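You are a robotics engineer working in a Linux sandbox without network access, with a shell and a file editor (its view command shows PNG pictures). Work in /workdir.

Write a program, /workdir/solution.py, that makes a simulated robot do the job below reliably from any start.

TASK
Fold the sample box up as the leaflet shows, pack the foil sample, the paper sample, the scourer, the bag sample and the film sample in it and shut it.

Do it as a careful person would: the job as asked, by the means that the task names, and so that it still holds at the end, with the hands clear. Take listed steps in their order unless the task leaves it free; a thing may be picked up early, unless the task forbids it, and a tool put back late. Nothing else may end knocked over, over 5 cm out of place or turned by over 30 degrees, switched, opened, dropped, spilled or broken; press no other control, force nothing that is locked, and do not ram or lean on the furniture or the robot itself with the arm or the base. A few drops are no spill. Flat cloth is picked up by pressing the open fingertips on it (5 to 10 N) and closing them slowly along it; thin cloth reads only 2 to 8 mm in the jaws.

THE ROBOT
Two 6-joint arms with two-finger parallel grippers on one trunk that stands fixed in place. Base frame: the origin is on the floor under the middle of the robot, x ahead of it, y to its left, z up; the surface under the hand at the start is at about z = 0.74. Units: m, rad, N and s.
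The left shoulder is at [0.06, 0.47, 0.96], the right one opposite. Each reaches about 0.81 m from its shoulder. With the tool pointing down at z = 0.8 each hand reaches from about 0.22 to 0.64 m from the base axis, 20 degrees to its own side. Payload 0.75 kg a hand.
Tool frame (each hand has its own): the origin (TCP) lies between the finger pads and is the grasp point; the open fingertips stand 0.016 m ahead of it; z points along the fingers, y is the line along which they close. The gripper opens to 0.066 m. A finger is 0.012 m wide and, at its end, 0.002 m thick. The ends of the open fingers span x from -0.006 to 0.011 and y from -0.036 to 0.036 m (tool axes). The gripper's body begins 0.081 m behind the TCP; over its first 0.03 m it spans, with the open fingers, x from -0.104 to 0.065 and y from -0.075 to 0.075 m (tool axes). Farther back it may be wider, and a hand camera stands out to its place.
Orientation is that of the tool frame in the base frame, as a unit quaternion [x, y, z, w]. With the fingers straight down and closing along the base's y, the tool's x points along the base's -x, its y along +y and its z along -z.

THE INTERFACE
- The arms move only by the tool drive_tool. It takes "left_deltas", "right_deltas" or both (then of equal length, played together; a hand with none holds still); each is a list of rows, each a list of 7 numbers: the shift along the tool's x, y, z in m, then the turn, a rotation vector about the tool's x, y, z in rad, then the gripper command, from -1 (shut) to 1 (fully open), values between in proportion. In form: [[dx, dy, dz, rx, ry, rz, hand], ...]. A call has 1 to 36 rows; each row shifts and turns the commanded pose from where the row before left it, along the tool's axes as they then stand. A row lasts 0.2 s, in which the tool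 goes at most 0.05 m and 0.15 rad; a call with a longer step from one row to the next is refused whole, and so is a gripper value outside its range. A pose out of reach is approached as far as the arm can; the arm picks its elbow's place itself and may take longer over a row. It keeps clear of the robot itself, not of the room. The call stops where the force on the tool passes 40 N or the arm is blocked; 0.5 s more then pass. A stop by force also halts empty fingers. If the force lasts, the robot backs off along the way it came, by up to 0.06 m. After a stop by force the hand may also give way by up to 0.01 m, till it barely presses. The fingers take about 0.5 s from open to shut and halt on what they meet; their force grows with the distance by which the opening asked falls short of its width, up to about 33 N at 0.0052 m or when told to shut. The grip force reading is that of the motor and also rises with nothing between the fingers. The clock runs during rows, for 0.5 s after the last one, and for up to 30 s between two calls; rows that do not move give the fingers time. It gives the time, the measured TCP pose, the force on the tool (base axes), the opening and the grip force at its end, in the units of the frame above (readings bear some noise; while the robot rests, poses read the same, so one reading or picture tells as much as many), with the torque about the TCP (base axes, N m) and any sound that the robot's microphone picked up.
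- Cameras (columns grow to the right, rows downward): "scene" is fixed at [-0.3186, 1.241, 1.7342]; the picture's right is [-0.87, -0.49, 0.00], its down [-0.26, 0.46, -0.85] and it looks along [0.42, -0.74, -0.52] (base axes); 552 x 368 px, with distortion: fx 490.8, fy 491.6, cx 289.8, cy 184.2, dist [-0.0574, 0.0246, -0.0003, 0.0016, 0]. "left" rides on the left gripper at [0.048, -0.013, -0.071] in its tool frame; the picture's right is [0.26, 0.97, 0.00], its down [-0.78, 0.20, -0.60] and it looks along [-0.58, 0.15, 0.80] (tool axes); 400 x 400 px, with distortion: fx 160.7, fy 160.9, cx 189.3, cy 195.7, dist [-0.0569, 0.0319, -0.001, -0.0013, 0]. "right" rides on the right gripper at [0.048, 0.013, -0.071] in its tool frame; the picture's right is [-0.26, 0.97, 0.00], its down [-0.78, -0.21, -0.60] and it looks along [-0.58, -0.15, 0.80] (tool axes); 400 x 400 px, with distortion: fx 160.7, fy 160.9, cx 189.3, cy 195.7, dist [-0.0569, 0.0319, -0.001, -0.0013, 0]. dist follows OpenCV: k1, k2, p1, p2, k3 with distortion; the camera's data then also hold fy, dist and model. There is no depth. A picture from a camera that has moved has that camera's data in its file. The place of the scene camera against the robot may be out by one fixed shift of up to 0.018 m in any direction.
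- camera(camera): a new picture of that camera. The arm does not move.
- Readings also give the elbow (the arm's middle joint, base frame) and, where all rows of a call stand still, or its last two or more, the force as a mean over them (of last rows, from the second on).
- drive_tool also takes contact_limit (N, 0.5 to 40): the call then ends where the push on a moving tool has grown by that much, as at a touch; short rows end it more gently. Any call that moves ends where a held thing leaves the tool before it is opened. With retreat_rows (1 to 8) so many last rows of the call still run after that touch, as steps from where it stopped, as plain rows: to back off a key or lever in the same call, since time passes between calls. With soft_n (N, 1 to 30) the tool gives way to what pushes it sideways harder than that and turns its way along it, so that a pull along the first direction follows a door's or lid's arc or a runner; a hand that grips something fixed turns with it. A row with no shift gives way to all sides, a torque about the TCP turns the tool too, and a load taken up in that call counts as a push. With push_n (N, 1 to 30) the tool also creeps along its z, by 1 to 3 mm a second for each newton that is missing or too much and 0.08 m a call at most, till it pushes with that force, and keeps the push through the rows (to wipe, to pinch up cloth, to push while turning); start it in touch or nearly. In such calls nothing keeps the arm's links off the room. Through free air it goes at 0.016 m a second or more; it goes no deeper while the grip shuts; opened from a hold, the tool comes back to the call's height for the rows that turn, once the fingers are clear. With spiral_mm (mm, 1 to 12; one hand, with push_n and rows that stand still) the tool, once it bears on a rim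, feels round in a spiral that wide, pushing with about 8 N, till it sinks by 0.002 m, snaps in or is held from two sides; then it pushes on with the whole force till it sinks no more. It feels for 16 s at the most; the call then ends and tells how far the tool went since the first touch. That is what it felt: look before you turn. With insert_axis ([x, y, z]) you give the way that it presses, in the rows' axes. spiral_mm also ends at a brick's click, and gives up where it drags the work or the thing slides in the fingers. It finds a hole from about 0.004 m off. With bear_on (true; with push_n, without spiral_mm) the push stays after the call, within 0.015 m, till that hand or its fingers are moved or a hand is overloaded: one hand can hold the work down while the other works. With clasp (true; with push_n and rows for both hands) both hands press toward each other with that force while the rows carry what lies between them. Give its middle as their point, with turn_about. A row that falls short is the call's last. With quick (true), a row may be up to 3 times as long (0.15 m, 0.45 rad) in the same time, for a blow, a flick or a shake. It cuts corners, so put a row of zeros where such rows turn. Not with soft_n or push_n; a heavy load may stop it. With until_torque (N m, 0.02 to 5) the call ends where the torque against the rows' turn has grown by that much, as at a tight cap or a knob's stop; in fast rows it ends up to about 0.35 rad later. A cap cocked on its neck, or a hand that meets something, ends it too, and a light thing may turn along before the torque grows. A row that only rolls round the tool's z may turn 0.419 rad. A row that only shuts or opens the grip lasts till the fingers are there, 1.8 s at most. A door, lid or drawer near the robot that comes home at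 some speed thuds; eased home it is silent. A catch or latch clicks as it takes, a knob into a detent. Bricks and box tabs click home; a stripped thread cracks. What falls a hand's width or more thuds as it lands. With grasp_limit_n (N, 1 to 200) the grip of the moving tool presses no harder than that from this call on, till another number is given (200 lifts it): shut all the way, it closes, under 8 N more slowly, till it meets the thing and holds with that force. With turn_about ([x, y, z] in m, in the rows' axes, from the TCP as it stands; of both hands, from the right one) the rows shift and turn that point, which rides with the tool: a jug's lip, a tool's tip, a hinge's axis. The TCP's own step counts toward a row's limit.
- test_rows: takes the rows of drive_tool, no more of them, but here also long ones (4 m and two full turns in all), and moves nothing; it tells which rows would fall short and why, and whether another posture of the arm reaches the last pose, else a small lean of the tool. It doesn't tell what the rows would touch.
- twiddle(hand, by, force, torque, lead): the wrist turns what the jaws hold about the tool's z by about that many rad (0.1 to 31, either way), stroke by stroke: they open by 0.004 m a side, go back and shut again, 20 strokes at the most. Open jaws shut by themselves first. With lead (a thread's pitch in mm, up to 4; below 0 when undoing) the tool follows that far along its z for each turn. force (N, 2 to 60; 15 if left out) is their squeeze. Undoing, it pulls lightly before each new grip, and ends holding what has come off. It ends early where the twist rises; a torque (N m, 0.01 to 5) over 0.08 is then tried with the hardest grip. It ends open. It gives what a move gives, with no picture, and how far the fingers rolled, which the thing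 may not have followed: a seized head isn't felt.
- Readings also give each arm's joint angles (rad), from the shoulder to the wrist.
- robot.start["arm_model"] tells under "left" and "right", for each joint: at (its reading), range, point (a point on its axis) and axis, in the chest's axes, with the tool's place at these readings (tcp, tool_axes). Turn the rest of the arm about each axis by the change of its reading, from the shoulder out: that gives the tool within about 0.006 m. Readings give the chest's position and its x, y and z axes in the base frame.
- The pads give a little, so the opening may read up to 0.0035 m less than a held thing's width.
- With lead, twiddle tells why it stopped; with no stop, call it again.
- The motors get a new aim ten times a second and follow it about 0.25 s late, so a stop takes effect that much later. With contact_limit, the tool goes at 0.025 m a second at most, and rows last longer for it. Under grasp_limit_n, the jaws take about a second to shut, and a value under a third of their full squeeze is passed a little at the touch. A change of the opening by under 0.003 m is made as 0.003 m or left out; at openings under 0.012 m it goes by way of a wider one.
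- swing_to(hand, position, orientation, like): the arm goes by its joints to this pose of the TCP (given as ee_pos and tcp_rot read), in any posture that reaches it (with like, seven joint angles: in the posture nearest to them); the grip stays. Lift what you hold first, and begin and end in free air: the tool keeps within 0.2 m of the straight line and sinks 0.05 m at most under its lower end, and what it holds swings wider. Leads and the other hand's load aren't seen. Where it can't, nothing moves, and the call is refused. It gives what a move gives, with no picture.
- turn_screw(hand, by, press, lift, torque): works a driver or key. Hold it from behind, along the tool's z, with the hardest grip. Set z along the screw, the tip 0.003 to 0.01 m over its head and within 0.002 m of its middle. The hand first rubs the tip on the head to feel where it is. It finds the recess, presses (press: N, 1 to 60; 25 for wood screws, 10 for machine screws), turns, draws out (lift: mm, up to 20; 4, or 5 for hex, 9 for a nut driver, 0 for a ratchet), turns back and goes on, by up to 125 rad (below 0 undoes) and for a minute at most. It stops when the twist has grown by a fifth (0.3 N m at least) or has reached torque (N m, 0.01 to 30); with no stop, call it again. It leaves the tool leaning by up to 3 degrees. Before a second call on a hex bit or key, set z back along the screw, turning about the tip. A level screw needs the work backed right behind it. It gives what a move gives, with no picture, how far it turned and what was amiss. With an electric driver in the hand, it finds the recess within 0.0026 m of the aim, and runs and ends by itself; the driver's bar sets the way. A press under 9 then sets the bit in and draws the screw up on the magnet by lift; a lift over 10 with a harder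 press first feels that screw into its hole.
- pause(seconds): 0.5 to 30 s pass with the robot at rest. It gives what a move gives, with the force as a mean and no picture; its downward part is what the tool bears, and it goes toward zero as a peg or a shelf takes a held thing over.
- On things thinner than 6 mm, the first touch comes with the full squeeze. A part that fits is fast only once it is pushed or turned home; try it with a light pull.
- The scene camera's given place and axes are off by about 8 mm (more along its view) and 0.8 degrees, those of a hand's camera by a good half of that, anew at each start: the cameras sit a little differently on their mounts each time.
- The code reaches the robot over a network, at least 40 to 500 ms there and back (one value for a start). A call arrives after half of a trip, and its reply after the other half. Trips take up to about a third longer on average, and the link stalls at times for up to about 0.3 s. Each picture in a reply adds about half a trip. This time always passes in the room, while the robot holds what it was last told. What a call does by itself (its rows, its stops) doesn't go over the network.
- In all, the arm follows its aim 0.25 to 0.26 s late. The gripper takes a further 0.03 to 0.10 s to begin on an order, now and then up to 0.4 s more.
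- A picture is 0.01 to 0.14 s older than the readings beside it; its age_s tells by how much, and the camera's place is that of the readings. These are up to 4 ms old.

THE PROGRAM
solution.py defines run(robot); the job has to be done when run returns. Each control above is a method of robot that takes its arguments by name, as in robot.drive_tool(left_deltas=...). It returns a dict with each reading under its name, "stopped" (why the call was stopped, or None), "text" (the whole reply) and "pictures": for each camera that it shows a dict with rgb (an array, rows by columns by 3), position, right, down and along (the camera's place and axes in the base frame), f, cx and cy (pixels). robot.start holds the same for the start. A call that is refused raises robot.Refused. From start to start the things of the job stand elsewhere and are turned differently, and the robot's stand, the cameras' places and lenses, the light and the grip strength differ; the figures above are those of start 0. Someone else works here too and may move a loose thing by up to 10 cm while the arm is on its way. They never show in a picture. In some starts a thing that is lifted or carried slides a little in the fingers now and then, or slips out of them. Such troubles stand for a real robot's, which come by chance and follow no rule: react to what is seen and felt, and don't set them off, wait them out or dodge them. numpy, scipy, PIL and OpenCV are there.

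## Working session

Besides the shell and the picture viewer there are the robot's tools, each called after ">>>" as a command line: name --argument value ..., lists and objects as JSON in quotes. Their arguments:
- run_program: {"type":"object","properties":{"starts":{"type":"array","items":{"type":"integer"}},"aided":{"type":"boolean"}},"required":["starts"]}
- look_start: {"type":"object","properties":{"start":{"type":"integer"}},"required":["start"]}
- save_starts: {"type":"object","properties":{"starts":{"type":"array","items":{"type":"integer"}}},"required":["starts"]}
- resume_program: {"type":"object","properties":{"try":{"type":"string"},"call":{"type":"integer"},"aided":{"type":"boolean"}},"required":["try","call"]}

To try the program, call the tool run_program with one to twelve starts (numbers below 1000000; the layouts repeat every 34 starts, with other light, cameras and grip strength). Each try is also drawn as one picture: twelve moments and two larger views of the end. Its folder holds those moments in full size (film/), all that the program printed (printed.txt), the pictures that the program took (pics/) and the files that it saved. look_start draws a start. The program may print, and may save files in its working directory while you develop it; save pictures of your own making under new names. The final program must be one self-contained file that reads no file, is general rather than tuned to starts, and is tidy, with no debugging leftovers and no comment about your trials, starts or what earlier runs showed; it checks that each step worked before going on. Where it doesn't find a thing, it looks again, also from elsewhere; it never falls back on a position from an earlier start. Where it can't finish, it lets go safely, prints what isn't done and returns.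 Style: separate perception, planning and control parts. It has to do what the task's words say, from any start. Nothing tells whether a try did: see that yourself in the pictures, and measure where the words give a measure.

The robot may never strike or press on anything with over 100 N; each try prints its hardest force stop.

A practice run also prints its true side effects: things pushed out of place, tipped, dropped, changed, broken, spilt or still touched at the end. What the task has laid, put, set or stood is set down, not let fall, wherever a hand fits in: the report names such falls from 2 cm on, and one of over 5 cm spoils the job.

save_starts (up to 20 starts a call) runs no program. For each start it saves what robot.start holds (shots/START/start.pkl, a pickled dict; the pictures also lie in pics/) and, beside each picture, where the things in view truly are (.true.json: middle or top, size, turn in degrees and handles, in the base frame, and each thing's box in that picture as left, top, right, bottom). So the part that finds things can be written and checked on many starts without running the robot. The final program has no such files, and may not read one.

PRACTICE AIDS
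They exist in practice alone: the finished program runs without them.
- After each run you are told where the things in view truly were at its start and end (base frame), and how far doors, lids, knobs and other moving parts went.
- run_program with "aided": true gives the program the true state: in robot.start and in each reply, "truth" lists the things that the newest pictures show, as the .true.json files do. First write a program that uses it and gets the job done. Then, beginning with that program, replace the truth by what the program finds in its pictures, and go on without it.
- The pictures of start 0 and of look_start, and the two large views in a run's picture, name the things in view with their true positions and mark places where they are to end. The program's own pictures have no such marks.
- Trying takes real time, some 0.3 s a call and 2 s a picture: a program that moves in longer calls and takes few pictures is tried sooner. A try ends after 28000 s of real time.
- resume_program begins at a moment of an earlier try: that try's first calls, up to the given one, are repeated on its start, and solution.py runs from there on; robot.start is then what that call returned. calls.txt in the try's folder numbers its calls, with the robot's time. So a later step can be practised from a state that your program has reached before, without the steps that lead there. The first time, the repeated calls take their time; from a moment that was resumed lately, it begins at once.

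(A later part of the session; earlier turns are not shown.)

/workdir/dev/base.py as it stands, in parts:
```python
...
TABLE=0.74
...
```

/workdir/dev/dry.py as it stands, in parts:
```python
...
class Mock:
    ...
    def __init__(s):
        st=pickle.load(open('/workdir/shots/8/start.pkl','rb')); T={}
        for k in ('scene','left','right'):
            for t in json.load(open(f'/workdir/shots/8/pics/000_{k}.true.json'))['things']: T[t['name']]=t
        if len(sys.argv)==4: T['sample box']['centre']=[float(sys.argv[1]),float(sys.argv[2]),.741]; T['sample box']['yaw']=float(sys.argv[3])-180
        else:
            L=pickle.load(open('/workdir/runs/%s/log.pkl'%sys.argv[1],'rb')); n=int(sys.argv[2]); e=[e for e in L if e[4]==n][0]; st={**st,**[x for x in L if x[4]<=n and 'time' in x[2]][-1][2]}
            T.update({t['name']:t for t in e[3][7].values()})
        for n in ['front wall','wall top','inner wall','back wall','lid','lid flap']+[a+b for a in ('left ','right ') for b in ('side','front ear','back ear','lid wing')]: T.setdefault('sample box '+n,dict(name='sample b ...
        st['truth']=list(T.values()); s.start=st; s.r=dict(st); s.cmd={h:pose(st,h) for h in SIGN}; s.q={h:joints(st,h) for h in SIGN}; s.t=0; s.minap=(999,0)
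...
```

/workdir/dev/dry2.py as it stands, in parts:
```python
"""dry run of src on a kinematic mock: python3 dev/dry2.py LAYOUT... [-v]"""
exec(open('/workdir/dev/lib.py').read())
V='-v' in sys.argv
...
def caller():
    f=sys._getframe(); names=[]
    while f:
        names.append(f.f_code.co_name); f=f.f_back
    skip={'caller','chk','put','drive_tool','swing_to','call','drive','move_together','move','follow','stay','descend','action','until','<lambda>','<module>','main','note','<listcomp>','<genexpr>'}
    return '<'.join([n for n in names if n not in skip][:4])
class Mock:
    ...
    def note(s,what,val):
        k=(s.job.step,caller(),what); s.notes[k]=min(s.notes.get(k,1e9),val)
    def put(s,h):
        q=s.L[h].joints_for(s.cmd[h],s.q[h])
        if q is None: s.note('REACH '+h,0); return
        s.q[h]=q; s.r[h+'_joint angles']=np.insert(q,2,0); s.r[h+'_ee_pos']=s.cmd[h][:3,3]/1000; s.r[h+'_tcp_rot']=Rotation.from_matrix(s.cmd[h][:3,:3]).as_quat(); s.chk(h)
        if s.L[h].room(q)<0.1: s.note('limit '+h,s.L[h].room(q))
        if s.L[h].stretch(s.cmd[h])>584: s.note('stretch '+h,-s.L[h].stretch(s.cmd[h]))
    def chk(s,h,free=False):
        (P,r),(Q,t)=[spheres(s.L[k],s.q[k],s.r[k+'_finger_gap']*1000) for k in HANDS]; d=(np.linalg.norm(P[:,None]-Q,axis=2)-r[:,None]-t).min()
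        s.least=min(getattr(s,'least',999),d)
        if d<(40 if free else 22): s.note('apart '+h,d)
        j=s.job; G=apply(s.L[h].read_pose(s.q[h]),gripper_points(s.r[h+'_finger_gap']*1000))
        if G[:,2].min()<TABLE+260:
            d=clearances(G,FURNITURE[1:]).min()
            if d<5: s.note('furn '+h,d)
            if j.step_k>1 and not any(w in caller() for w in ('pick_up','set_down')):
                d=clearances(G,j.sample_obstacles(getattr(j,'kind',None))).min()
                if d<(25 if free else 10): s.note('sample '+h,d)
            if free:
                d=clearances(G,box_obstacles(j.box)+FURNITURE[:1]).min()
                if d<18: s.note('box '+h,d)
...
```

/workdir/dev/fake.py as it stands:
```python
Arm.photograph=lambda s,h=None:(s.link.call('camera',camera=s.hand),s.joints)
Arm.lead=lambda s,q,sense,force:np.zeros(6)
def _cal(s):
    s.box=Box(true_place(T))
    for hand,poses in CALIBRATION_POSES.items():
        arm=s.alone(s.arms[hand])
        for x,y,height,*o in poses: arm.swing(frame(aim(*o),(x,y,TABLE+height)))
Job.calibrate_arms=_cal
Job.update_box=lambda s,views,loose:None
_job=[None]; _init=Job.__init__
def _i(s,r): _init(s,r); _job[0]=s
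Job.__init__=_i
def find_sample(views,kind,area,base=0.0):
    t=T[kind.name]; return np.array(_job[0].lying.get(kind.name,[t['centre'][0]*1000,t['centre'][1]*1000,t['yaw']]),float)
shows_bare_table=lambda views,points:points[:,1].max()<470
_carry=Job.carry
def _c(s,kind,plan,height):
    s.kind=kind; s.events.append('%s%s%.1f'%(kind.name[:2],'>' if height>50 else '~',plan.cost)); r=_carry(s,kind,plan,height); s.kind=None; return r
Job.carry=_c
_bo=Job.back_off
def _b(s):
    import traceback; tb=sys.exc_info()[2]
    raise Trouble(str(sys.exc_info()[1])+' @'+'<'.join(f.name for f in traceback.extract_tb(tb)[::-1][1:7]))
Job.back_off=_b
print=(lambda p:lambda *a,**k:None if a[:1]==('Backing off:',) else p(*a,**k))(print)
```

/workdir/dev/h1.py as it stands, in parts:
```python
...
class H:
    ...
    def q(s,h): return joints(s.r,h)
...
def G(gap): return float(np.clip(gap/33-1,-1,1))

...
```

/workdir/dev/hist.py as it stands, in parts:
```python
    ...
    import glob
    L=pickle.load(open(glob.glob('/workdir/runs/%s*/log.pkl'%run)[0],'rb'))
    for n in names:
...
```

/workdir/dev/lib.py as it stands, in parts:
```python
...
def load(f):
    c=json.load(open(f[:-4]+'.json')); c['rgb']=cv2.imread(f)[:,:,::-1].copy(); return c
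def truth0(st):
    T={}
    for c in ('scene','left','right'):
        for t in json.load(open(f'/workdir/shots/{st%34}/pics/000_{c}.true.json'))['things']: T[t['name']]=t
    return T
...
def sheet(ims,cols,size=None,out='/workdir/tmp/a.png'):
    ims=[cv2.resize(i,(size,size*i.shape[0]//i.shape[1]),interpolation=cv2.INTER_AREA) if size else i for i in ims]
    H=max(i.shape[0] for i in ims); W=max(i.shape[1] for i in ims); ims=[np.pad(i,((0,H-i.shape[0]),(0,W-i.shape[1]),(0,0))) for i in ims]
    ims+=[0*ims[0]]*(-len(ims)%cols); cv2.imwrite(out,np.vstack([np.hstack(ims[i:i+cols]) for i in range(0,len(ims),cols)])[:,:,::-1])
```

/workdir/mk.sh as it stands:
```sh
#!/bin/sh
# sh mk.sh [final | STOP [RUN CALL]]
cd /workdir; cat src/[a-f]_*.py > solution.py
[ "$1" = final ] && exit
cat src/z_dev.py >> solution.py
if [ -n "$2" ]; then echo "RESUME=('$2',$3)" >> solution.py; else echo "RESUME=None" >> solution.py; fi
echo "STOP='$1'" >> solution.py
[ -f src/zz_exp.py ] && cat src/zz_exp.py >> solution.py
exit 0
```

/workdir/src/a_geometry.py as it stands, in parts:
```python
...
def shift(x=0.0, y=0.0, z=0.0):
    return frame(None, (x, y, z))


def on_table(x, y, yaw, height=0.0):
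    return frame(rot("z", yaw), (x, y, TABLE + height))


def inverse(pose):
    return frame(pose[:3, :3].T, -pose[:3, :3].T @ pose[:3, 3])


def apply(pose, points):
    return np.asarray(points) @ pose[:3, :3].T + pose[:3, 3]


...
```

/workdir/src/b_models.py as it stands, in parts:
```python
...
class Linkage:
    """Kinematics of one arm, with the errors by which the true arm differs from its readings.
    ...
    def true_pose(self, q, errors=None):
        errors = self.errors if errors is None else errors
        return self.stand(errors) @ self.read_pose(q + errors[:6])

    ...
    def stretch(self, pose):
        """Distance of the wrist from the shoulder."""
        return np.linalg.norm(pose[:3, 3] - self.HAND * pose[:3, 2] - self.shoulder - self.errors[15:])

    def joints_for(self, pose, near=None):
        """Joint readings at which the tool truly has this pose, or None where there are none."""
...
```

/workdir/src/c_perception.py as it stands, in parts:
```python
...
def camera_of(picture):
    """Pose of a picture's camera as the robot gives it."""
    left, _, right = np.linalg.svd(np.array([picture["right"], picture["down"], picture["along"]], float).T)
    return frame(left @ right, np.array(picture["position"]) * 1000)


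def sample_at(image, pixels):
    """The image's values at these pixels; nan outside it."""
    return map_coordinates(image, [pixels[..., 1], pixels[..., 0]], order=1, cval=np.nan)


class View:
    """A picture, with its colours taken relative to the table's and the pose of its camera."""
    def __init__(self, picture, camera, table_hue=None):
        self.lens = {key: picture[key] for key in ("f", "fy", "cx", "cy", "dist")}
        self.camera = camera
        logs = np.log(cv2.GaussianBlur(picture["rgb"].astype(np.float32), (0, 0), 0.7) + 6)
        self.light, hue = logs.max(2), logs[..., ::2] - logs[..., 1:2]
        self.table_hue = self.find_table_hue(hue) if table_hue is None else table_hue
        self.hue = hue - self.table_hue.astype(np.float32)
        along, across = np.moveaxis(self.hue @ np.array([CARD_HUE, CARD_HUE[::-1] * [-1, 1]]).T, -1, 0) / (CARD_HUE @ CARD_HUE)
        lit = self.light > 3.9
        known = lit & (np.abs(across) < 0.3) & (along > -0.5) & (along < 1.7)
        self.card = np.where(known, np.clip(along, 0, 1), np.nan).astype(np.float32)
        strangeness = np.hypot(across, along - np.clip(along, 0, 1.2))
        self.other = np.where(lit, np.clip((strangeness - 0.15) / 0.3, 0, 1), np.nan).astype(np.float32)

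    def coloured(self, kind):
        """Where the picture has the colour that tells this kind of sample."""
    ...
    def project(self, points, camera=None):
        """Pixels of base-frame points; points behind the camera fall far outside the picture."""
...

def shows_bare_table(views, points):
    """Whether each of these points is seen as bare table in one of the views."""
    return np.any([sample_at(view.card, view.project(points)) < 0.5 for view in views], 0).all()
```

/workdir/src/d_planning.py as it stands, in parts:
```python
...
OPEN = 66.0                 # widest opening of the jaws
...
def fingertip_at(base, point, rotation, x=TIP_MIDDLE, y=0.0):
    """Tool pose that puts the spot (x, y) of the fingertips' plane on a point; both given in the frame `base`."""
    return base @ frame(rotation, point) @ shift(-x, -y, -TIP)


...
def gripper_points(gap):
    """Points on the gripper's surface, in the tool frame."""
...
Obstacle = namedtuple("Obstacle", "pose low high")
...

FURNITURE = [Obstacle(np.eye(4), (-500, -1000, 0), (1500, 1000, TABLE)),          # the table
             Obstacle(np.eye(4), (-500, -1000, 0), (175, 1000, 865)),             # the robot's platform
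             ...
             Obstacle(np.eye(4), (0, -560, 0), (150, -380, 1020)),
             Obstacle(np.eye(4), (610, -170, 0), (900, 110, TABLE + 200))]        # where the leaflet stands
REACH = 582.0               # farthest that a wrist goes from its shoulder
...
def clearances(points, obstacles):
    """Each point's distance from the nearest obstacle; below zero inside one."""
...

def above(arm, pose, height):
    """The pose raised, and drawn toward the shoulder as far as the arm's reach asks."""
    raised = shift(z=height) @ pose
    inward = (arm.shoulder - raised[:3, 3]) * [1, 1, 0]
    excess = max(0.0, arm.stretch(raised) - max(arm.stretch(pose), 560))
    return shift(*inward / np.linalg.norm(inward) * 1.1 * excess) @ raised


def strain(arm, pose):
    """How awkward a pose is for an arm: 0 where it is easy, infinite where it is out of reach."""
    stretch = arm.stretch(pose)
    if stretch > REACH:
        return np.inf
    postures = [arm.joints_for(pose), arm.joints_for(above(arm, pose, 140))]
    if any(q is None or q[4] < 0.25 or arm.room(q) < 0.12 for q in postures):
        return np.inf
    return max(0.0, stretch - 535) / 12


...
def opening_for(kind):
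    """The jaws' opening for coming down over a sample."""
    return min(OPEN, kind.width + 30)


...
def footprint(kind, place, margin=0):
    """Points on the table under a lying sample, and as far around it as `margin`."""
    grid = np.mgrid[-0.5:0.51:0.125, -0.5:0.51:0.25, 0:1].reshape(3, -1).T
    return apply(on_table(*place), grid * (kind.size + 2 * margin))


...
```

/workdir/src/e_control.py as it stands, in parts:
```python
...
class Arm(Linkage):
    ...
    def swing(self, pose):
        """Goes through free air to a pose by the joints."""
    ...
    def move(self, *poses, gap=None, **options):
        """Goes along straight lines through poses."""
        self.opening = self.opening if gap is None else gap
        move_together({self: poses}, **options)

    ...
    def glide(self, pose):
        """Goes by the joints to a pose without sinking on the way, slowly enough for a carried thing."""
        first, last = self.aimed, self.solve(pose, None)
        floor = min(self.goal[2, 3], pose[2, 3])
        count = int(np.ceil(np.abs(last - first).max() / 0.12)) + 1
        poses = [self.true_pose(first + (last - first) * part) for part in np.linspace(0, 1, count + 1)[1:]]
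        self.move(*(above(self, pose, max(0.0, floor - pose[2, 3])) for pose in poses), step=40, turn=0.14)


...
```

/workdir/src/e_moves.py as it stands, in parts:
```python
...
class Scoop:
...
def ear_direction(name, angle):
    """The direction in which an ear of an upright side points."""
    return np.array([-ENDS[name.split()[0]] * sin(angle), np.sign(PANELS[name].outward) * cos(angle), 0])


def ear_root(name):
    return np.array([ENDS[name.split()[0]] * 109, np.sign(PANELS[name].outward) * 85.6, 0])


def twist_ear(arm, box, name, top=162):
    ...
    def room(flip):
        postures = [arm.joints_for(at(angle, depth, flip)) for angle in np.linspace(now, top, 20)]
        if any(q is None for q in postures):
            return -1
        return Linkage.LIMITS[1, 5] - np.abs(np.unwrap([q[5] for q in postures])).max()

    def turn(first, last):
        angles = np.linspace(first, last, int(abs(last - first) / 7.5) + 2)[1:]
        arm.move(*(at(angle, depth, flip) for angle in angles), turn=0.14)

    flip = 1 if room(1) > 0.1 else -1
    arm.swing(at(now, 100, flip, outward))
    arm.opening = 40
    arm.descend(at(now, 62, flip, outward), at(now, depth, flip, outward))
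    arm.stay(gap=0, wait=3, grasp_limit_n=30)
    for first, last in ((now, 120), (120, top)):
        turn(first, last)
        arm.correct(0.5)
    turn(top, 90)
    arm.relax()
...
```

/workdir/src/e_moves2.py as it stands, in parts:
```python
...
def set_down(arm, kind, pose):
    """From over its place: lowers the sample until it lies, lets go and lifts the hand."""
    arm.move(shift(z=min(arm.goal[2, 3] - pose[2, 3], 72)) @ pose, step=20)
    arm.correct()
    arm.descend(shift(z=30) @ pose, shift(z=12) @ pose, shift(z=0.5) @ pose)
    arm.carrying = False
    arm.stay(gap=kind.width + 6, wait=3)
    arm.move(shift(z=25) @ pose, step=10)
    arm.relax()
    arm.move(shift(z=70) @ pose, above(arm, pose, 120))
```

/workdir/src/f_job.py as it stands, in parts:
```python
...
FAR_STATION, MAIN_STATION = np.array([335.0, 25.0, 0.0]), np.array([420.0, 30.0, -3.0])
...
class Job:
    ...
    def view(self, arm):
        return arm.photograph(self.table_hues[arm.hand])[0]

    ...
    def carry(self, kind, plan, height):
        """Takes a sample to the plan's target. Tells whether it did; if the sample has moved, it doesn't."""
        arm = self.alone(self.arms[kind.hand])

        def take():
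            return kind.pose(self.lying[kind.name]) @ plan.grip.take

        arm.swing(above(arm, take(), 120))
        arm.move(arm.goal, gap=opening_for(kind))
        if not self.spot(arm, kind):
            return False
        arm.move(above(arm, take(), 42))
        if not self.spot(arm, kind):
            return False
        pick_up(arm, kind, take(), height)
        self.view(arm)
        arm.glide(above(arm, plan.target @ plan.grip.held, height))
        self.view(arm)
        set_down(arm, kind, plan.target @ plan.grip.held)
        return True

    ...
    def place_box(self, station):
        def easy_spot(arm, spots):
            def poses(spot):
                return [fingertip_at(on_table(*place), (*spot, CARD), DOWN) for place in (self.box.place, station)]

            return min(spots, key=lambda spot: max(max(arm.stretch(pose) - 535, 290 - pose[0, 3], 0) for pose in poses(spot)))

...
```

```bash
cd /workdir; python3 - <<'EOF'
p='src/f_job.py'; s=open(p).read()
s=s.replace('''        arm.swing(above(arm, take(), 120))
        arm.move(arm.goal, gap=opening_for(kind))
''','''        arm.opening = opening_for(kind)
        arm.glide(above(arm, take(), 150))
''')
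open(p,'w').write(s)
p='src/e_moves2.py'; s=open(p).read()
s=s.replace("above(arm, pose, 120))","above(arm, pose, 150))")
open(p,'w').write(s)
p='dev/dry2.py'; s=open(p).read()
s=s.replace("s.note('limit '+h,s.L[h].room(q))","s.note('limit '+h+str(np.minimum(q-Linkage.LIMITS[0],Linkage.LIMITS[1]-q).argmin()),s.L[h].room(q))")
s=s.replace("            if free:\n","            if free or 'glide' in caller():\n")
open(p,'w').write(s)
EOF
(python3 dev/dry2.py $(seq 0 16) > tmp/o1 2>&1 &) ; python3 dev/dry2.py $(seq 17 33) > tmp/o2 2>&1; sleep 15; cat tmp/o1 tmp/o2 | cut -c1-200
```

```text
0 t834 calls 538 cpu 8 fo~0.0 fo>4.4 pa>1.6 sc>2.4 ba>1.6 fi>1.2
1 t891 calls 583 cpu 9 fi~0.0 ba~0.0 fo~0.0 fo>4.4 pa>2.1 sc>2.4 ba>1.6 fi>1.2
2 t884 calls 582 cpu 10 fi~0.3 ba~0.0 fo>4.4 pa~7.9 pa>1.6 sc>2.4 ba>1.6 fi>1.2
3 t871 calls 559 cpu 8 pa~2.4 fo~0.0 fo>4.4 pa>1.6 sc>2.4 ba>1.6 fi>1.2
4 t870 calls 561 cpu 9 fi~0.0 ba~0.0 fo>4.4 pa>3.8 sc>2.4 ba>1.6 fi>1.2
5 t866 calls 562 cpu 9 fi~0.0 ba~0.0 fo>4.4 pa>1.6 sc>2.4 ba>1.6 fi>1.2
6 t868 calls 561 cpu 8 ba~0.0 fo~0.0 fo>4.4 pa>1.6 sc>2.4 ba>1.6 fi>1.2
7 t871 calls 562 cpu 9 ba~0.0 pa~0.0 fo>4.4 pa>1.6 sc>2.4 ba>1.6 fi>1.2
8 t813 calls 518 cpu 7 fo>4.4 pa>1.6 sc>2.4 ba>1.6 fi>1.2
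9 t947 calls 606 cpu 10 fi~0.0 ba~0.0 fo~0.0 fo>4.4 pa~13.1 pa>1.6 sc>2.4 ba>1.6 fi>1.2
10 t873 calls 562 cpu 8 ba~0.0 pa~0.0 fo>4.4 pa>1.6 sc>2.4 ba>1.6 fi>1.2
11 t859 calls 561 cpu 8 fi~0.0 ba~0.0 fo>4.4 pa>1.6 sc>2.4 ba>1.6 fi>1.2
12 t849 calls 541 cpu 7 fi~0.0 fo>4.4 pa>1.6 sc>2.4 ba>1.6 fi>1.2
13 t901 calls 582 cpu 10 fi~0.0 ba~0.0 pa~0.0 fo>4.4 pa>1.6 sc>2.4 ba>1.6 fi>1.2
14 t869 calls 561 cpu 8 ba~0.0 fo~8.1 fo>4.4 pa>1.6 sc>2.4 ba>1.6 fi>1.2
15 t866 calls 560 cpu 8 pa~0.0 fo~0.0 fo>4.4 pa>1.6 sc>2.4 ba>1.6 fi>1.2
16 t871 calls 561 cpu 8 fi~0.0 fo>4.4 pa~5.2 pa>1.6 sc>2.4 ba>1.6 fi>1.2
place the blank for its fa | swing<drag<place_box | furn right 1.00 [0] 1
place the blank for its fa | drag<place_box | furn right -7 [0] 1
fold up the far side | swing<box_views<look<fold_side | apart left 29 [0, 1, 2, 3] 17
fold in the far ears | swing<box_views<look<fold_ears | apart left 36 [0, 1, 2, 3] 17
fold in the near ears | swing<twist_ear<fold_ears | limit right5 0.10 [0, 1, 2, 3] 17
fold in the near ears | twist_ear<fold_ears | limit right5 0.09 [0, 1, 2, 3] 17
fold in the near ears | turn<twist_ear<fold_ears | limit right5 0.09 [0, 1, 2, 3] 17
crease the lid's wings and | swing<box_views<look<fold | apart right 37 [0, 1, 2, 3] 17
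pack the scourer | carry<_c<pack | jump right -0.68 [10] 1
pack the scourer | pick_up<carry<_c<pack | jump right -0.53 [10] 1
17 t864 calls 561 cpu 9 fi~0.0 ba~0.0 fo>4.4 pa>1.6 sc>2.4 ba>1.6 fi>1.2
18 t895 calls 583 cpu 9 fi~0.3 ba~0.0 pa~0.0 fo>4.4 pa>1.6 sc>2.4 ba>1.6 fi>1.2
19 t867 calls 562 cpu 10 fi~0.0 ba~0.0 fo>4.4 pa>1.6 sc>2.4 ba>1.6 fi>1.2
20 t868 calls 561 cpu 9 ba~0.0 pa~0.0 fo>4.4 pa>1.6 sc>2.4 ba>1.6 fi>1.2
21 t876 calls 563 cpu 9 fi~0.0 ba~0.0 fo>4.4 pa>1.6 sc>2.4 ba>1.6 fi>1.2
22 t841 calls 540 cpu 8 fo~0.0 fo>4.4 pa>2.1 sc>2.4 ba>1.6 fi>1.2
23 t813 calls 517 cpu 7 fo>4.4 pa>2.0 sc>2.4 ba>1.6 fi>1.2
24 t890 calls 582 cpu 10 fi~0.0 ba~0.0 pa~0.0 fo>4.4 pa>1.6 sc>3.1 ba>1.6 fi>1.2
25 t874 calls 561 cpu 8 pa~2.0 fo~0.0 fo>4.4 pa>1.6 sc>2.4 ba>1.6 fi>1.2
26 t888 calls 582 cpu 9 ba~0.0 fo~0.0 fo>4.4 pa~7.1 pa>1.6 sc>2.4 ba>1.6 fi>1.2
27 t833 calls 538 cpu 7 fo~0.0 fo>4.4 pa>4.4 sc>2.4 ba>1.6 fi>1.2
28 t882 calls 561 cpu 9 ba~0.0 pa~6.2 fo>4.4 pa>1.6 sc>2.4 ba>1.6 fi>1.2
29 t832 calls 540 cpu 8 ba~0.0 fo>4.4 pa>1.6 sc>2.4 ba>1.6 fi>1.2
30 t867 calls 561 cpu 9 fi~0.0 ba~0.0 fo>4.4 pa>1.6 sc>2.4 ba>1.6 fi>1.2
31 t822 calls 520 cpu 7 fo>4.4 pa>1.6 sc>3.5 ba>1.6 fi>2.9
32 t890 calls 583 cpu 10 fi~0.0 ba~0.0 fo~0.0 fo>4.4 pa>1.6 sc>2.4 ba>1.6 fi>1.2
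33 t861 calls 561 cpu 8 ba~0.0 pa~0.0 fo>4.4 pa>1.6 sc>2.4 ba>1.6 fi>1.2
fold up the far side | swing<box_views<look<fold_side | apart left 29 [17, 18, 19, 20] 17
fold in the far ears | swing<box_views<look<fold_ears | apart left 36 [17, 18, 19, 20] 17
fold in the near ears | swing<twist_ear<fold_ears | limit right5 0.10 [17, 18, 19, 20] 17
fold in the near ears | twist_ear<fold_ears | limit right5 0.09 [17, 18, 19, 20] 17
fold in the near ears | turn<twist_ear<fold_ears | limit right5 0.09 [17, 18, 19, 20] 17
crease the lid's wings and | swing<box_views<look<fold | apart right 37 [17, 18, 19, 20] 17
pack the scourer | glide<carry<_c<pack | furn right -10 [20] 1
pack the film sample | glide<carry<_c<pack | furn right -2.57 [31] 1
```

```bash
cd /workdir; python3 - <<'EOF'
p='src/d_planning.py'; s=open(p).read()
s=s.replace('''FURNITURE = [Obstacle(np.eye(4), (-500, -1000, 0), (1500, 1000, TABLE)),          # the table''','''LEAFLET = Obstacle(np.eye(4), (610, -170, 0), (900, 110, TABLE + 200))            # the zone in which it stands
FURNITURE = [Obstacle(np.eye(4), (-500, -1000, 0), (1500, 1000, TABLE)),          # the table''')
s=s.replace('''             Obstacle(np.eye(4), (610, -170, 0), (900, 110, TABLE + 200))]        # where the leaflet stands''','''             LEAFLET]''')
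s=s.replace('''def above(arm, pose, height):''','''def clear_of_leaflet(pose):
    """The pose, drawn back as far as it takes to pass the leaflet."""
    while clearances(apply(pose, gripper_points(OPEN)), [LEAFLET]).min() < 15:
        pose = shift(x=-10) @ pose
    return pose


def above(arm, pose, height):''')
s=s.replace('''    if any(q is None or q[4] < 0.25 or arm.room(q) < 0.12 for q in postures):
        return np.inf
    return max(0.0, stretch - 535) / 12''','''    if any(q is None or q[4] < 0.3 or arm.room(q) < 0.12 for q in postures):
        return np.inf
    return max(0.0, stretch - 535) / 12 + 8 * max(0.0, 0.55 - min(q[4] for q in postures))''')
open(p,'w').write(s)
p='src/e_control.py'; s=open(p).read()
s=s.replace('''        poses = [self.true_pose(first + (last - first) * part) for part in np.linspace(0, 1, count + 1)[1:]]
        self.move(*(above(self, pose, max(0.0, floor - pose[2, 3])) for pose in poses), step=40, turn=0.14)''','''        way = [self.true_pose(first + (last - first) * part) for part in np.linspace(0, 1, count + 1)[1:-1]]
        self.move(*(clear_of_leaflet(above(self, stop, max(0.0, floor - stop[2, 3]))) for stop in way), pose, step=40, turn=0.14)''')
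open(p,'w').write(s)
p='src/f_job.py'; s=open(p).read()
s=s.replace("max(arm.stretch(pose) - 535, 290 - pose[0, 3], 0)","max(arm.stretch(pose) - 535, abs(pose[0, 3] - 385) - 95, 0)")
open(p,'w').write(s)
EOF
cat > tmp/t.py <<'EOF'
LIB=1
exec(open('/workdir/dev/dry2.py').read())
import inspect
for name,hand,st in (('far front ear','left',FAR_STATION),('far back ear','right',FAR_STATION),('near front ear','left',MAIN_STATION),('near back ear','right',MAIN_STATION)):
    box=Box(st); arm=Linkage(hand); arm.LIMITS=Linkage.LIMITS*[1,1,1,1,1,2]
    def at(angle, z, flip, offset=0):
        along = ear_direction(name, max(angle, -15))
        x, fingers = flip * (cos(12) * along + sin(12) * UP), sin(12) * along - cos(12) * UP
        point = ear_root(name) + offset + 42 * ear_direction(name, angle) + z * UP
        return fingertip_at(box.pose, point, np.array([x, np.cross(fingers, x), fingers]).T)
    for flip in (1,-1):
        Q=np.array([arm.joints_for(at(a,39,flip)) for a in np.linspace(-25,162,20)]); print(name,flip,np.unwrap(Q[:,5])[[0,-1]],Q[:,4].min().round(2),round(max(arm.stretch(at(a,39,flip)) for a in np.linspace(-25,162,20))))
EOF
python3 tmp/t.py
```

```text
far front ear 1 [-1.    1.89] 1.02 537
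far front ear -1 [2.13 5.05] 1.03 533
far back ear 1 [-0.97  1.98] 1.13 572
far back ear -1 [2.16 5.14] 1.15 568
near front ear 1 [-0.35 -3.61] 0.63 440
near front ear -1 [ 2.79 -0.46] 0.65 435
near back ear 1 [-0.18 -3.34] 0.76 495
near back ear -1 [ 2.96 -0.19] 0.79 489
```

```bash
cd /workdir; python3 - <<'EOF'
p='src/e_moves.py'; s=open(p).read()
s=s.replace("along = ear_direction(name, max(angle, -15))","along = ear_direction(name, max(angle, -5))")
s=s.replace("flip = 1 if room(1) > 0.1 else -1","flip = max((1, -1), key=room)")
open(p,'w').write(s)
EOF
python3 dev/dry2.py 0 10 20 31 9 2>&1 | cut -c1-200; sh mk.sh ''
```

```text
0 t834 calls 538 cpu 7 fo~0.0 fo>4.4 pa>1.6 sc>2.4 ba>1.6 fi>1.2
10 t870 calls 561 cpu 8 ba~0.3 pa~0.0 fo>4.4 pa>1.6 sc>2.4 ba>1.6 fi>1.2
20 t870 calls 561 cpu 9 ba~0.8 pa~0.0 fo>4.4 pa>1.6 sc>2.8 ba>1.6 fi>1.2
31 t814 calls 519 cpu 7 fo>4.4 pa>1.6 sc>5.0 ba>1.6 fi>2.9
9 t938 calls 605 cpu 11 fi~0.0 ba~0.8 fo~0.0 fo>4.4 pa~13.1 pa>1.6 sc>2.4 ba>2.2 fi>1.2
fold up the far side | swing<box_views<look<fold_side | apart left 29 [0, 9, 10, 20] 5
fold in the far ears | swing<box_views<look<fold_ears | apart left 36 [0, 9, 10, 20] 5
fold in the far ears | swing<twist_ear<fold_ears | stretch right -587 [0, 9, 10, 20] 5
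fold in the far ears | twist_ear<fold_ears | stretch right -587 [0, 9, 10, 20] 5
crease the lid's wings and | swing<box_views<look<fold | apart right 37 [0, 9, 10, 20] 5
pack the scourer | glide<carry<_c<pack | furn right 1.30 [20] 1
pack the scourer | set_down<carry<_c<pack | stretch right -586 [31] 1
```

```bash
cd /workdir; python3 - <<'EOF'
p='src/e_moves.py'; s=open(p).read()
s=s.replace("arm.swing(at(now, 100, flip, outward))","arm.swing(above(arm, at(now, 62, flip, outward), 38))")
open(p,'w').write(s)
EOF
python3 dev/dry2.py 8 2>&1 | cut -c1-200; sh mk.sh ''; cat rep.sh
```

```text
8 t817 calls 518 cpu 8 fo>4.4 pa>1.6 sc>3.7 ba>1.6 fi>1.3
fold up the far side | swing<box_views<look<fold_side | apart left 29 [8] 1
fold in the far ears | swing<box_views<look<fold_ears | apart left 36 [8] 1
crease the lid's wings and | swing<box_views<look<fold | apart right 37 [8] 1
d=$(ls -d /workdir/runs/* | tail -1); cat $d/out.txt; python3 /workdir/dev/mont.py $(basename $d) ${1:-4} ${2:-1} $3 $4 $5 $6 $7 $8 $9
```

>>> run_program --starts '[8]' --aided true

```text
start 8: the program ran to its end; ended at 84 s after 59 calls; force stops 2, the hardest at 40 N; side effects: none; picture: runs/087_start8/film.png
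truly, at the start (base frame, m): sample box middle [0.435, 0.021, 0.741], turned -179.0 degrees; foil sample middle [0.352, 0.297, 0.751], turned -5.0 degrees; sample box inside top [0.435, 0.019, 0.743], turned -179.0 degrees; paper sample middle [0.37, 0.386, 0.751], turned -163.0 degrees; scourer middle [0.618, -0.522, 0.751], turned 153.0 degrees; bag sample middle [0.338, -0.469, 0.753], turned 20.0 degrees; film sample middle [0.549, -0.414, 0.753], turned 32.0 degrees; sample box lid flap middle [0.439, -0.315, 0.741], turned to 0.0 degrees (shut 90.0, open 0.0); sample box lid middle [0.437, -0.208, 0.741], turned to 0.0 degrees (shut 90.0, open 0.0); sample box left lid wing middle [0.563, -0.21, 0.741], turned to 0.0 degrees (shut 90.0, open 0.0); sample box right lid wing middle [0.311, -0.213, 0.741], turned to 0.0 degrees (shut 90.0, open 0.0); sample box right side middle [0.298, 0.019, 0.741], turned to 0.0 degrees (shut 90.0, open 0.0); sample box right front ear middle [0.297, 0.134, 0.741], turned to -0.0 degrees (shut 90.0, open 0.0); sample box back wall middle [0.436, -0.096, 0.741], turned to -0.0 degrees (shut 90.0, open 0.0); sample box front wall middle [0.433, 0.137, 0.741], turned to -0.0 degrees (shut 90.0, open 0.0); sample box right back ear middle [0.3, -0.096, 0.741], turned to 0.0 degrees (shut 90.0, open 0.0)
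truly, at the end (base frame, m): sample box middle [0.435, 0.021, 0.741], turned -179.0 degrees; foil sample middle [0.352, 0.297, 0.751], turned -5.0 degrees; sample box inside top [0.435, 0.019, 0.743], turned -179.0 degrees; paper sample middle [0.37, 0.386, 0.751], turned -163.0 degrees; scourer middle [0.618, -0.522, 0.751], turned 153.0 degrees; bag sample middle [0.338, -0.469, 0.753], turned 20.0 degrees; film sample middle [0.549, -0.414, 0.753], turned 32.0 degrees; sample box lid flap middle [0.439, -0.315, 0.741], turned to 0.0 degrees (shut 90.0, open 0.0); sample box right lid wing middle [0.311, -0.213, 0.741], turned to 0.0 degrees (shut 90.0, open 0.0); sample box inner wall middle [0.433, 0.199, 0.741], turned to -0.0 degrees (shut 90.0, open 0.0); sample box lid middle [0.437, -0.208, 0.741], turned to 0.0 degrees (shut 90.0, open 0.0); sample box wall top middle [0.433, 0.168, 0.741], turned to -0.0 degrees (shut 90.0, open 0.0); sample box front wall middle [0.433, 0.137, 0.741], turned to -0.0 degrees (shut 90.0, open 0.0); sample box right front ear middle [0.297, 0.134, 0.741], turned to -0.0 degrees (shut 90.0, open 0.0); sample box left lid wing middle [0.563, -0.21, 0.741], turned to 0.0 degrees (shut 90.0, open 0.0); sample box right back ear middle [0.3, -0.096, 0.741], turned to 0.0 degrees (shut 90.0, open 0.0)
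truly, parts that move: sample box lid flap turns from 90 (shut) to 0 (open) degrees: 0 at the start, 0 to 0 on the way, 0 at the end; sample box lid turns from 90 (shut) to 0 (open) degrees: 0 at the start, 0 to 0 on the way, 0 at the end; sample box left lid wing turns from 90 (shut) to 0 (open) degrees: 0 at the start, 0 to 0 on the way, 0 at the end; sample box right lid wing turns from 90 (shut) to 0 (open) degrees: 0 at the start, 0 to 0 on the way, 0 at the end; sample box right side turns from 90 (shut) to 0 (open) degrees: 0 at the start, 0 to 0 on the way, 0 at the end; sample box right front ear turns from 90 (shut) to 0 (open) degrees: -0 at the start, -0 to -0 on the way, -0 at the end; sample box back wall turns from 90 (shut) to 0 (open) degrees: -0 at the start, -0 to -0 on the way, -0 at the end; sample box front wall turns from 90 (shut) to 0 (open) degrees: -0 at the start, -0 to -0 on the way, -0 at the end
Backing off: stopped (right hand): the force on the tool passed its limit at 40 N (the readings are from after the stop); the commanded pose is now the measured one
Backing off: stopped (right hand): the force on the tool passed its limit at 40 N (the readings are from after the stop); the commanded pose is now the measured one
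```

```bash
cd /workdir; cat runs/087_start8/out.txt; tail -22 runs/087_start8/calls.txt | cut -c1-220
```

```text
0 #0 t0 find the blank and calibrate the arms
  cal [436.7  28.6   1.6] [1.7 7.6 0.6] [ 0.2 -0.1  0.2 -3.5  1.6 -4.8] [ 2.1  0.3 -0.6 -4.1 -2.3 -3.3]
1 #42 t60 find the samples
  #47 STOP stopped (right hand): the force on the tool passed its limit at 40 N (the readings are from after the stop); the commanded pose is
 ! Backing off: stopped (right hand): the force on the tool passed its limit at 40 N (the readings are from after the stop); the commanded pose is now the measured on
  #55 STOP stopped (right hand): the force on the tool passed its limit at 40 N (the readings are from after the stop); the commanded pose is
 ! Backing off: stopped (right hand): the force on the tool passed its limit at 40 N (the readings are from after the stop); the commanded pose is now the measured on
FAILED stopped (right hand): the force on the tool passed its limit at 40 N (the readings are from after the stop); the commanded pose is now the measured one
end #59 t84 fw=-0 wt=-0 iw=-0 bw=-0 ld=0 f=0 fs=0 ffe=-0 fbe=0 fw=0 ns=0 nfe=-0 nbe=0 nw=0
38 54.0 s camera
39 57.0 s swing_to
40 57.3 s camera
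41 59.9 s swing_to
42 60.1 s camera
43 64.8 s swing_to
44 65.0 s camera
45 66.6 s swing_to
46 66.8 s camera
47 68.6 s swing_to
48 70.0 s drive_tool
49 71.1 s drive_tool
50 73.0 s swing_to
51 75.5 s swing_to
52 75.7 s camera
53 77.3 s swing_to
54 77.5 s camera
55 79.3 s swing_to
56 80.7 s drive_tool
57 81.8 s drive_tool
58 83.7 s swing_to
59 84.0 s camera
```

```bash
cd /workdir; cat > dev/lk.py <<'EOF'
exec(open('/workdir/dev/lib.py').read())
def rundir(r): return sorted(glob.glob('/workdir/runs/%s*'%r))[-1]
def looks(r): return pickle.load(open(rundir(r)+'/looks.pkl','rb'))
def log(r): return pickle.load(open(rundir(r)+'/log.pkl','rb'))
def view_of(l): return View(l['picture'],l['camera'],l['hue'])
NAMES={n:n.replace('far','left').replace('near','right').replace('wing','lid wing').replace('flap','lid flap') for n in PANELS}
def true_angles(l): return {n:l['truth'][m]['now'] for n,m in NAMES.items() if m in l['truth'] and 'now' in l['truth'][m]}
EOF
python3 - <<'EOF'
exec(open('/workdir/dev/lk.py').read())
L=looks('087'); G=log('087')
for e in G[42:49]: print(e[0],e[1],np.round(e[2].get('position',[]),3),np.round(e[2].get('like',[]),2),e[3].get('right_ee_pos'),e[3].get('right_joint angles'),e[3].get('right_ft_force'))
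ims=[l['picture']['rgb'] for l in L[-4:-2]]+[cv2.imread(sorted(glob.glob(rundir('087')+'/pics/*scene.png'))[-1])[:,:,::-1]]
sheet(ims,3)
EOF
```

```text
43 swing_to [ 0.4  -0.36  1.02] [ 0.3  -0.05  0.    1.78  0.03  1.32  1.98] [0.4034, -0.3562, 1.0053] [0.307, -0.016, 0.0, 1.777, 0.026, 1.318, 1.972] [14.1, 5.3, 1.4]
44 camera [] [] None None None
45 swing_to [ 0.4  -0.49  1.02] [-0.12 -0.11  0.    1.85  0.09  1.31  1.55] [0.4021, -0.4917, 1.0061] [-0.112, -0.079, 0.0, 1.848, 0.087, 1.311, 1.55] [15.0, -0.9, 5.1]
46 camera [] [] None None None
47 swing_to [ 0.4  -0.61  1.02] [-0.46 -0.01  0.    1.74  0.14  1.33  1.19] [0.4071, -0.5768, 1.0158] [-0.382, -0.028, 0.0, 1.761, 0.159, 1.337, 1.264] [3.0, -0.7, 3.8]
48 drive_tool [] [] [0.4069, -0.5774, 1.021] [-0.386, -0.042, 0.0, 1.763, 0.159, 1.33, 1.26] [14.2, -5.2, 4.2]
49 drive_tool [] [] [0.4069, -0.5773, 1.0262] [-0.386, -0.044, 0.0, 1.745, 0.161, 1.353, 1.26] [2.2, 0.0, -7.2]
```

View /workdir/tmp/a.png

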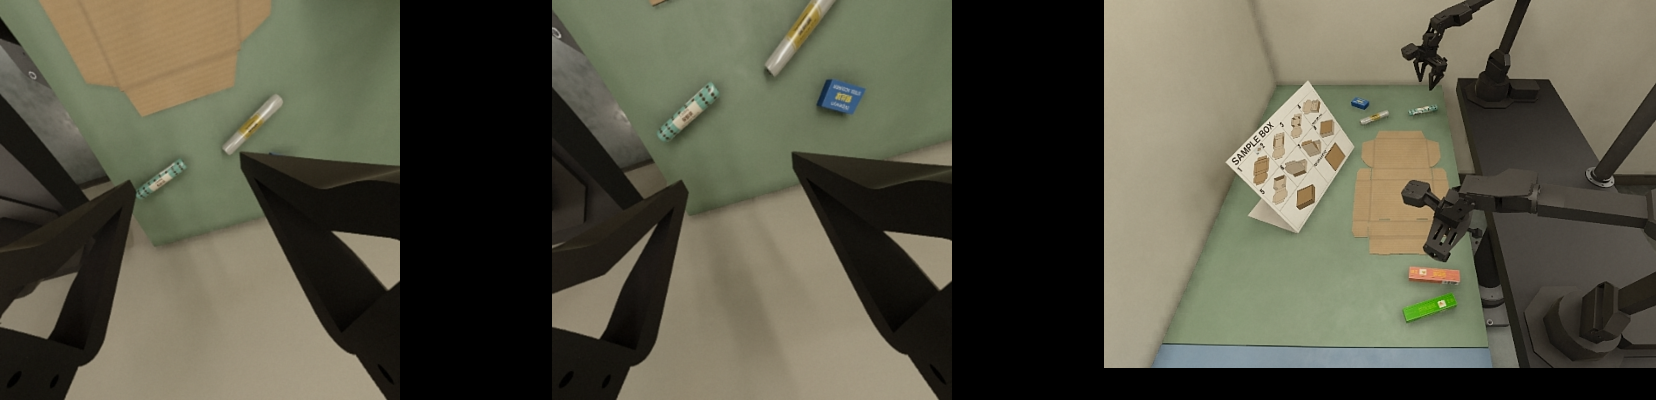

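```bash
cd /workdir; cat > tmp/t.py <<'EOF'
exec(open('/workdir/dev/lk.py').read())
ims=[]
for n in range(34):
    p=load(f'shots/{n}/pics/000_scene.png'); v=View(p,camera_of(p),np.zeros(2))
    xs,ys=np.arange(1100,100,-8),np.arange(700,-1000,-8)
    P=np.stack(np.meshgrid(xs,ys,TABLE,indexing='ij'),-1)[:,:,0]; px=v.project(P).astype(np.float32)
    im=cv2.remap(p['rgb'],px[...,0],px[...,1],cv2.INTER_LINEAR); im=np.ascontiguousarray(im)
    for y in (-600,-700,-800): cv2.line(im,(int((700-y)/8),60),(int((700-y)/8),66),(255,0,0),1)
    cv2.putText(im,str(n),(2,12),0,.45,(255,255,0),1); ims.append(im)
sheet(ims,7)
EOF
python3 tmp/t.py
```

```text
(no output)
```

View /workdir/tmp/a.png

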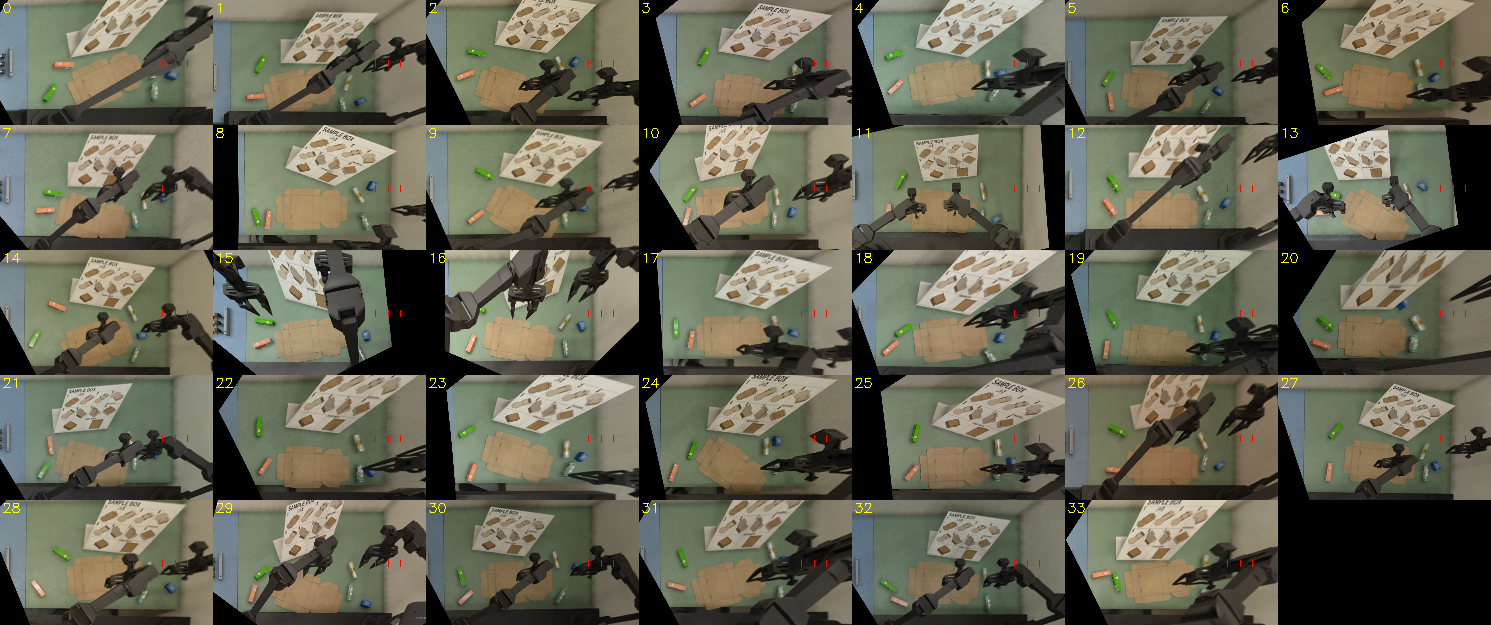

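```bash
cd /workdir; python3 - <<'EOF'
p='src/c_perception.py'; s=open(p).read()
s=s.replace('''        self.other = np.where(lit, np.clip((strangeness - 0.15) / 0.3, 0, 1), np.nan).astype(np.float32)
''','''        self.other = np.where(lit, np.clip((strangeness - 0.15) / 0.3, 0, 1), np.nan).astype(np.float32)
        self.bare = np.where(lit, np.hypot(along, across) < 0.35, np.nan).astype(np.float32)
''')
a=s.index("def shows_bare_table")
s=s[:a]+'''def shows_bare_table(views, points):
    """Whether each of these points is seen as bare table in one of the views."""
    return np.any([sample_at(view.bare, view.project(points)) > 0.5 for view in views], 0).all()


def find_wall(views):
    """The line (x, y, yaw) along which the bare table ends at the wall on the robot's right."""
    def score(place):
        strips = [apply(on_table(*place), [(x, y, 0) for x in range(-200, 301, 10)]) for y in (6, 18, -6, -18)]
        return sum(np.nansum([1, 1, -1, -1] @ sample_at(view.bare, view.project(np.array(strips)))) for view in views)

    return max(((450, y, yaw) for y in range(-540, -840, -6) for yaw in range(-12, 13, 2)), key=score)


'''
open(p,'w').write(s)
EOF
cat > tmp/t.py <<'EOF'
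exec(open('/workdir/dev/lk.py').read())
L=looks('087'); t=time.time(); print(find_wall([view_of(l) for l in L[20:22]]),time.time()-t)
for n in range(34):
    p=load(f'shots/{n}/pics/000_scene.png'); v=View(p,camera_of(p)); T=truth0(n); w=find_wall([v]); 
    d=[apply(inverse(on_table(*w)),footprint(k,[*np.array(T[k.name]['centre'][:2])*1000,T[k.name]['yaw']]))[:,1].min() for k in KINDS[2:] if k.name in T]
    print(n,w[1:],np.round(d).astype(int),end=' | ')
EOF
python3 tmp/t.py
```

```text
(450, -690, 2) 0.20096993446350098
0 (-780, 0) [213 368 350] | 1 (-594, 0) [ 43 199 158] | 2 (-648, 0) [138 318 255] | 3 (-798, 0) [188 287 305] | 4 (-660, 0) [162 208 292] | 5 (-642, 0) [ 88 178 255] | 6 (-684, 0) [106 240 249] | 7 (-684, -2) [ 99 313 257] | 8 (-726, -2) [176 216 267] | 9 (-678, 2) [133 297 251] | 10 (-648, 0) [109 263 237] | 11 (-660, 0) [177 314 299] | 12 (-672, 0) [ 88 237 265] | 13 (-690, 4) [193 302 318] | 14 (-654, 0) [153 207 233] | 15 (-564, 8) [ 9 53 83] | 16 (-636, 0) [ 63 208 185] | 17 (-654, 0) [101 275 252] | 18 (-696, 0) [249 310 329] | 19 (-648, -2) [141 242 270] | 20 (-588, 0) [255 194 126] | 21 (-690, 0) [165 349 366] | 22 (-684, -2) [140 247 249] | 23 (-672, 2) [ 95 193 240] | 24 (-648, 2) [235 234 330] | 25 (-684, 0) [ 96 230 212] | 26 (-666, 0) [121 257 258] | 27 (-684, -2) [ 87 186 189] | 28 (-750, -2) [150 347 325] | 29 (-666, 0) [136 280 248] | 30 (-624, 0) [ 69 190 251] | 31 (-630, 10) [150 226 243] | 32 (-648, 0) [254 278] | 33 (-594, -12) [ 75 131 199] | 
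```

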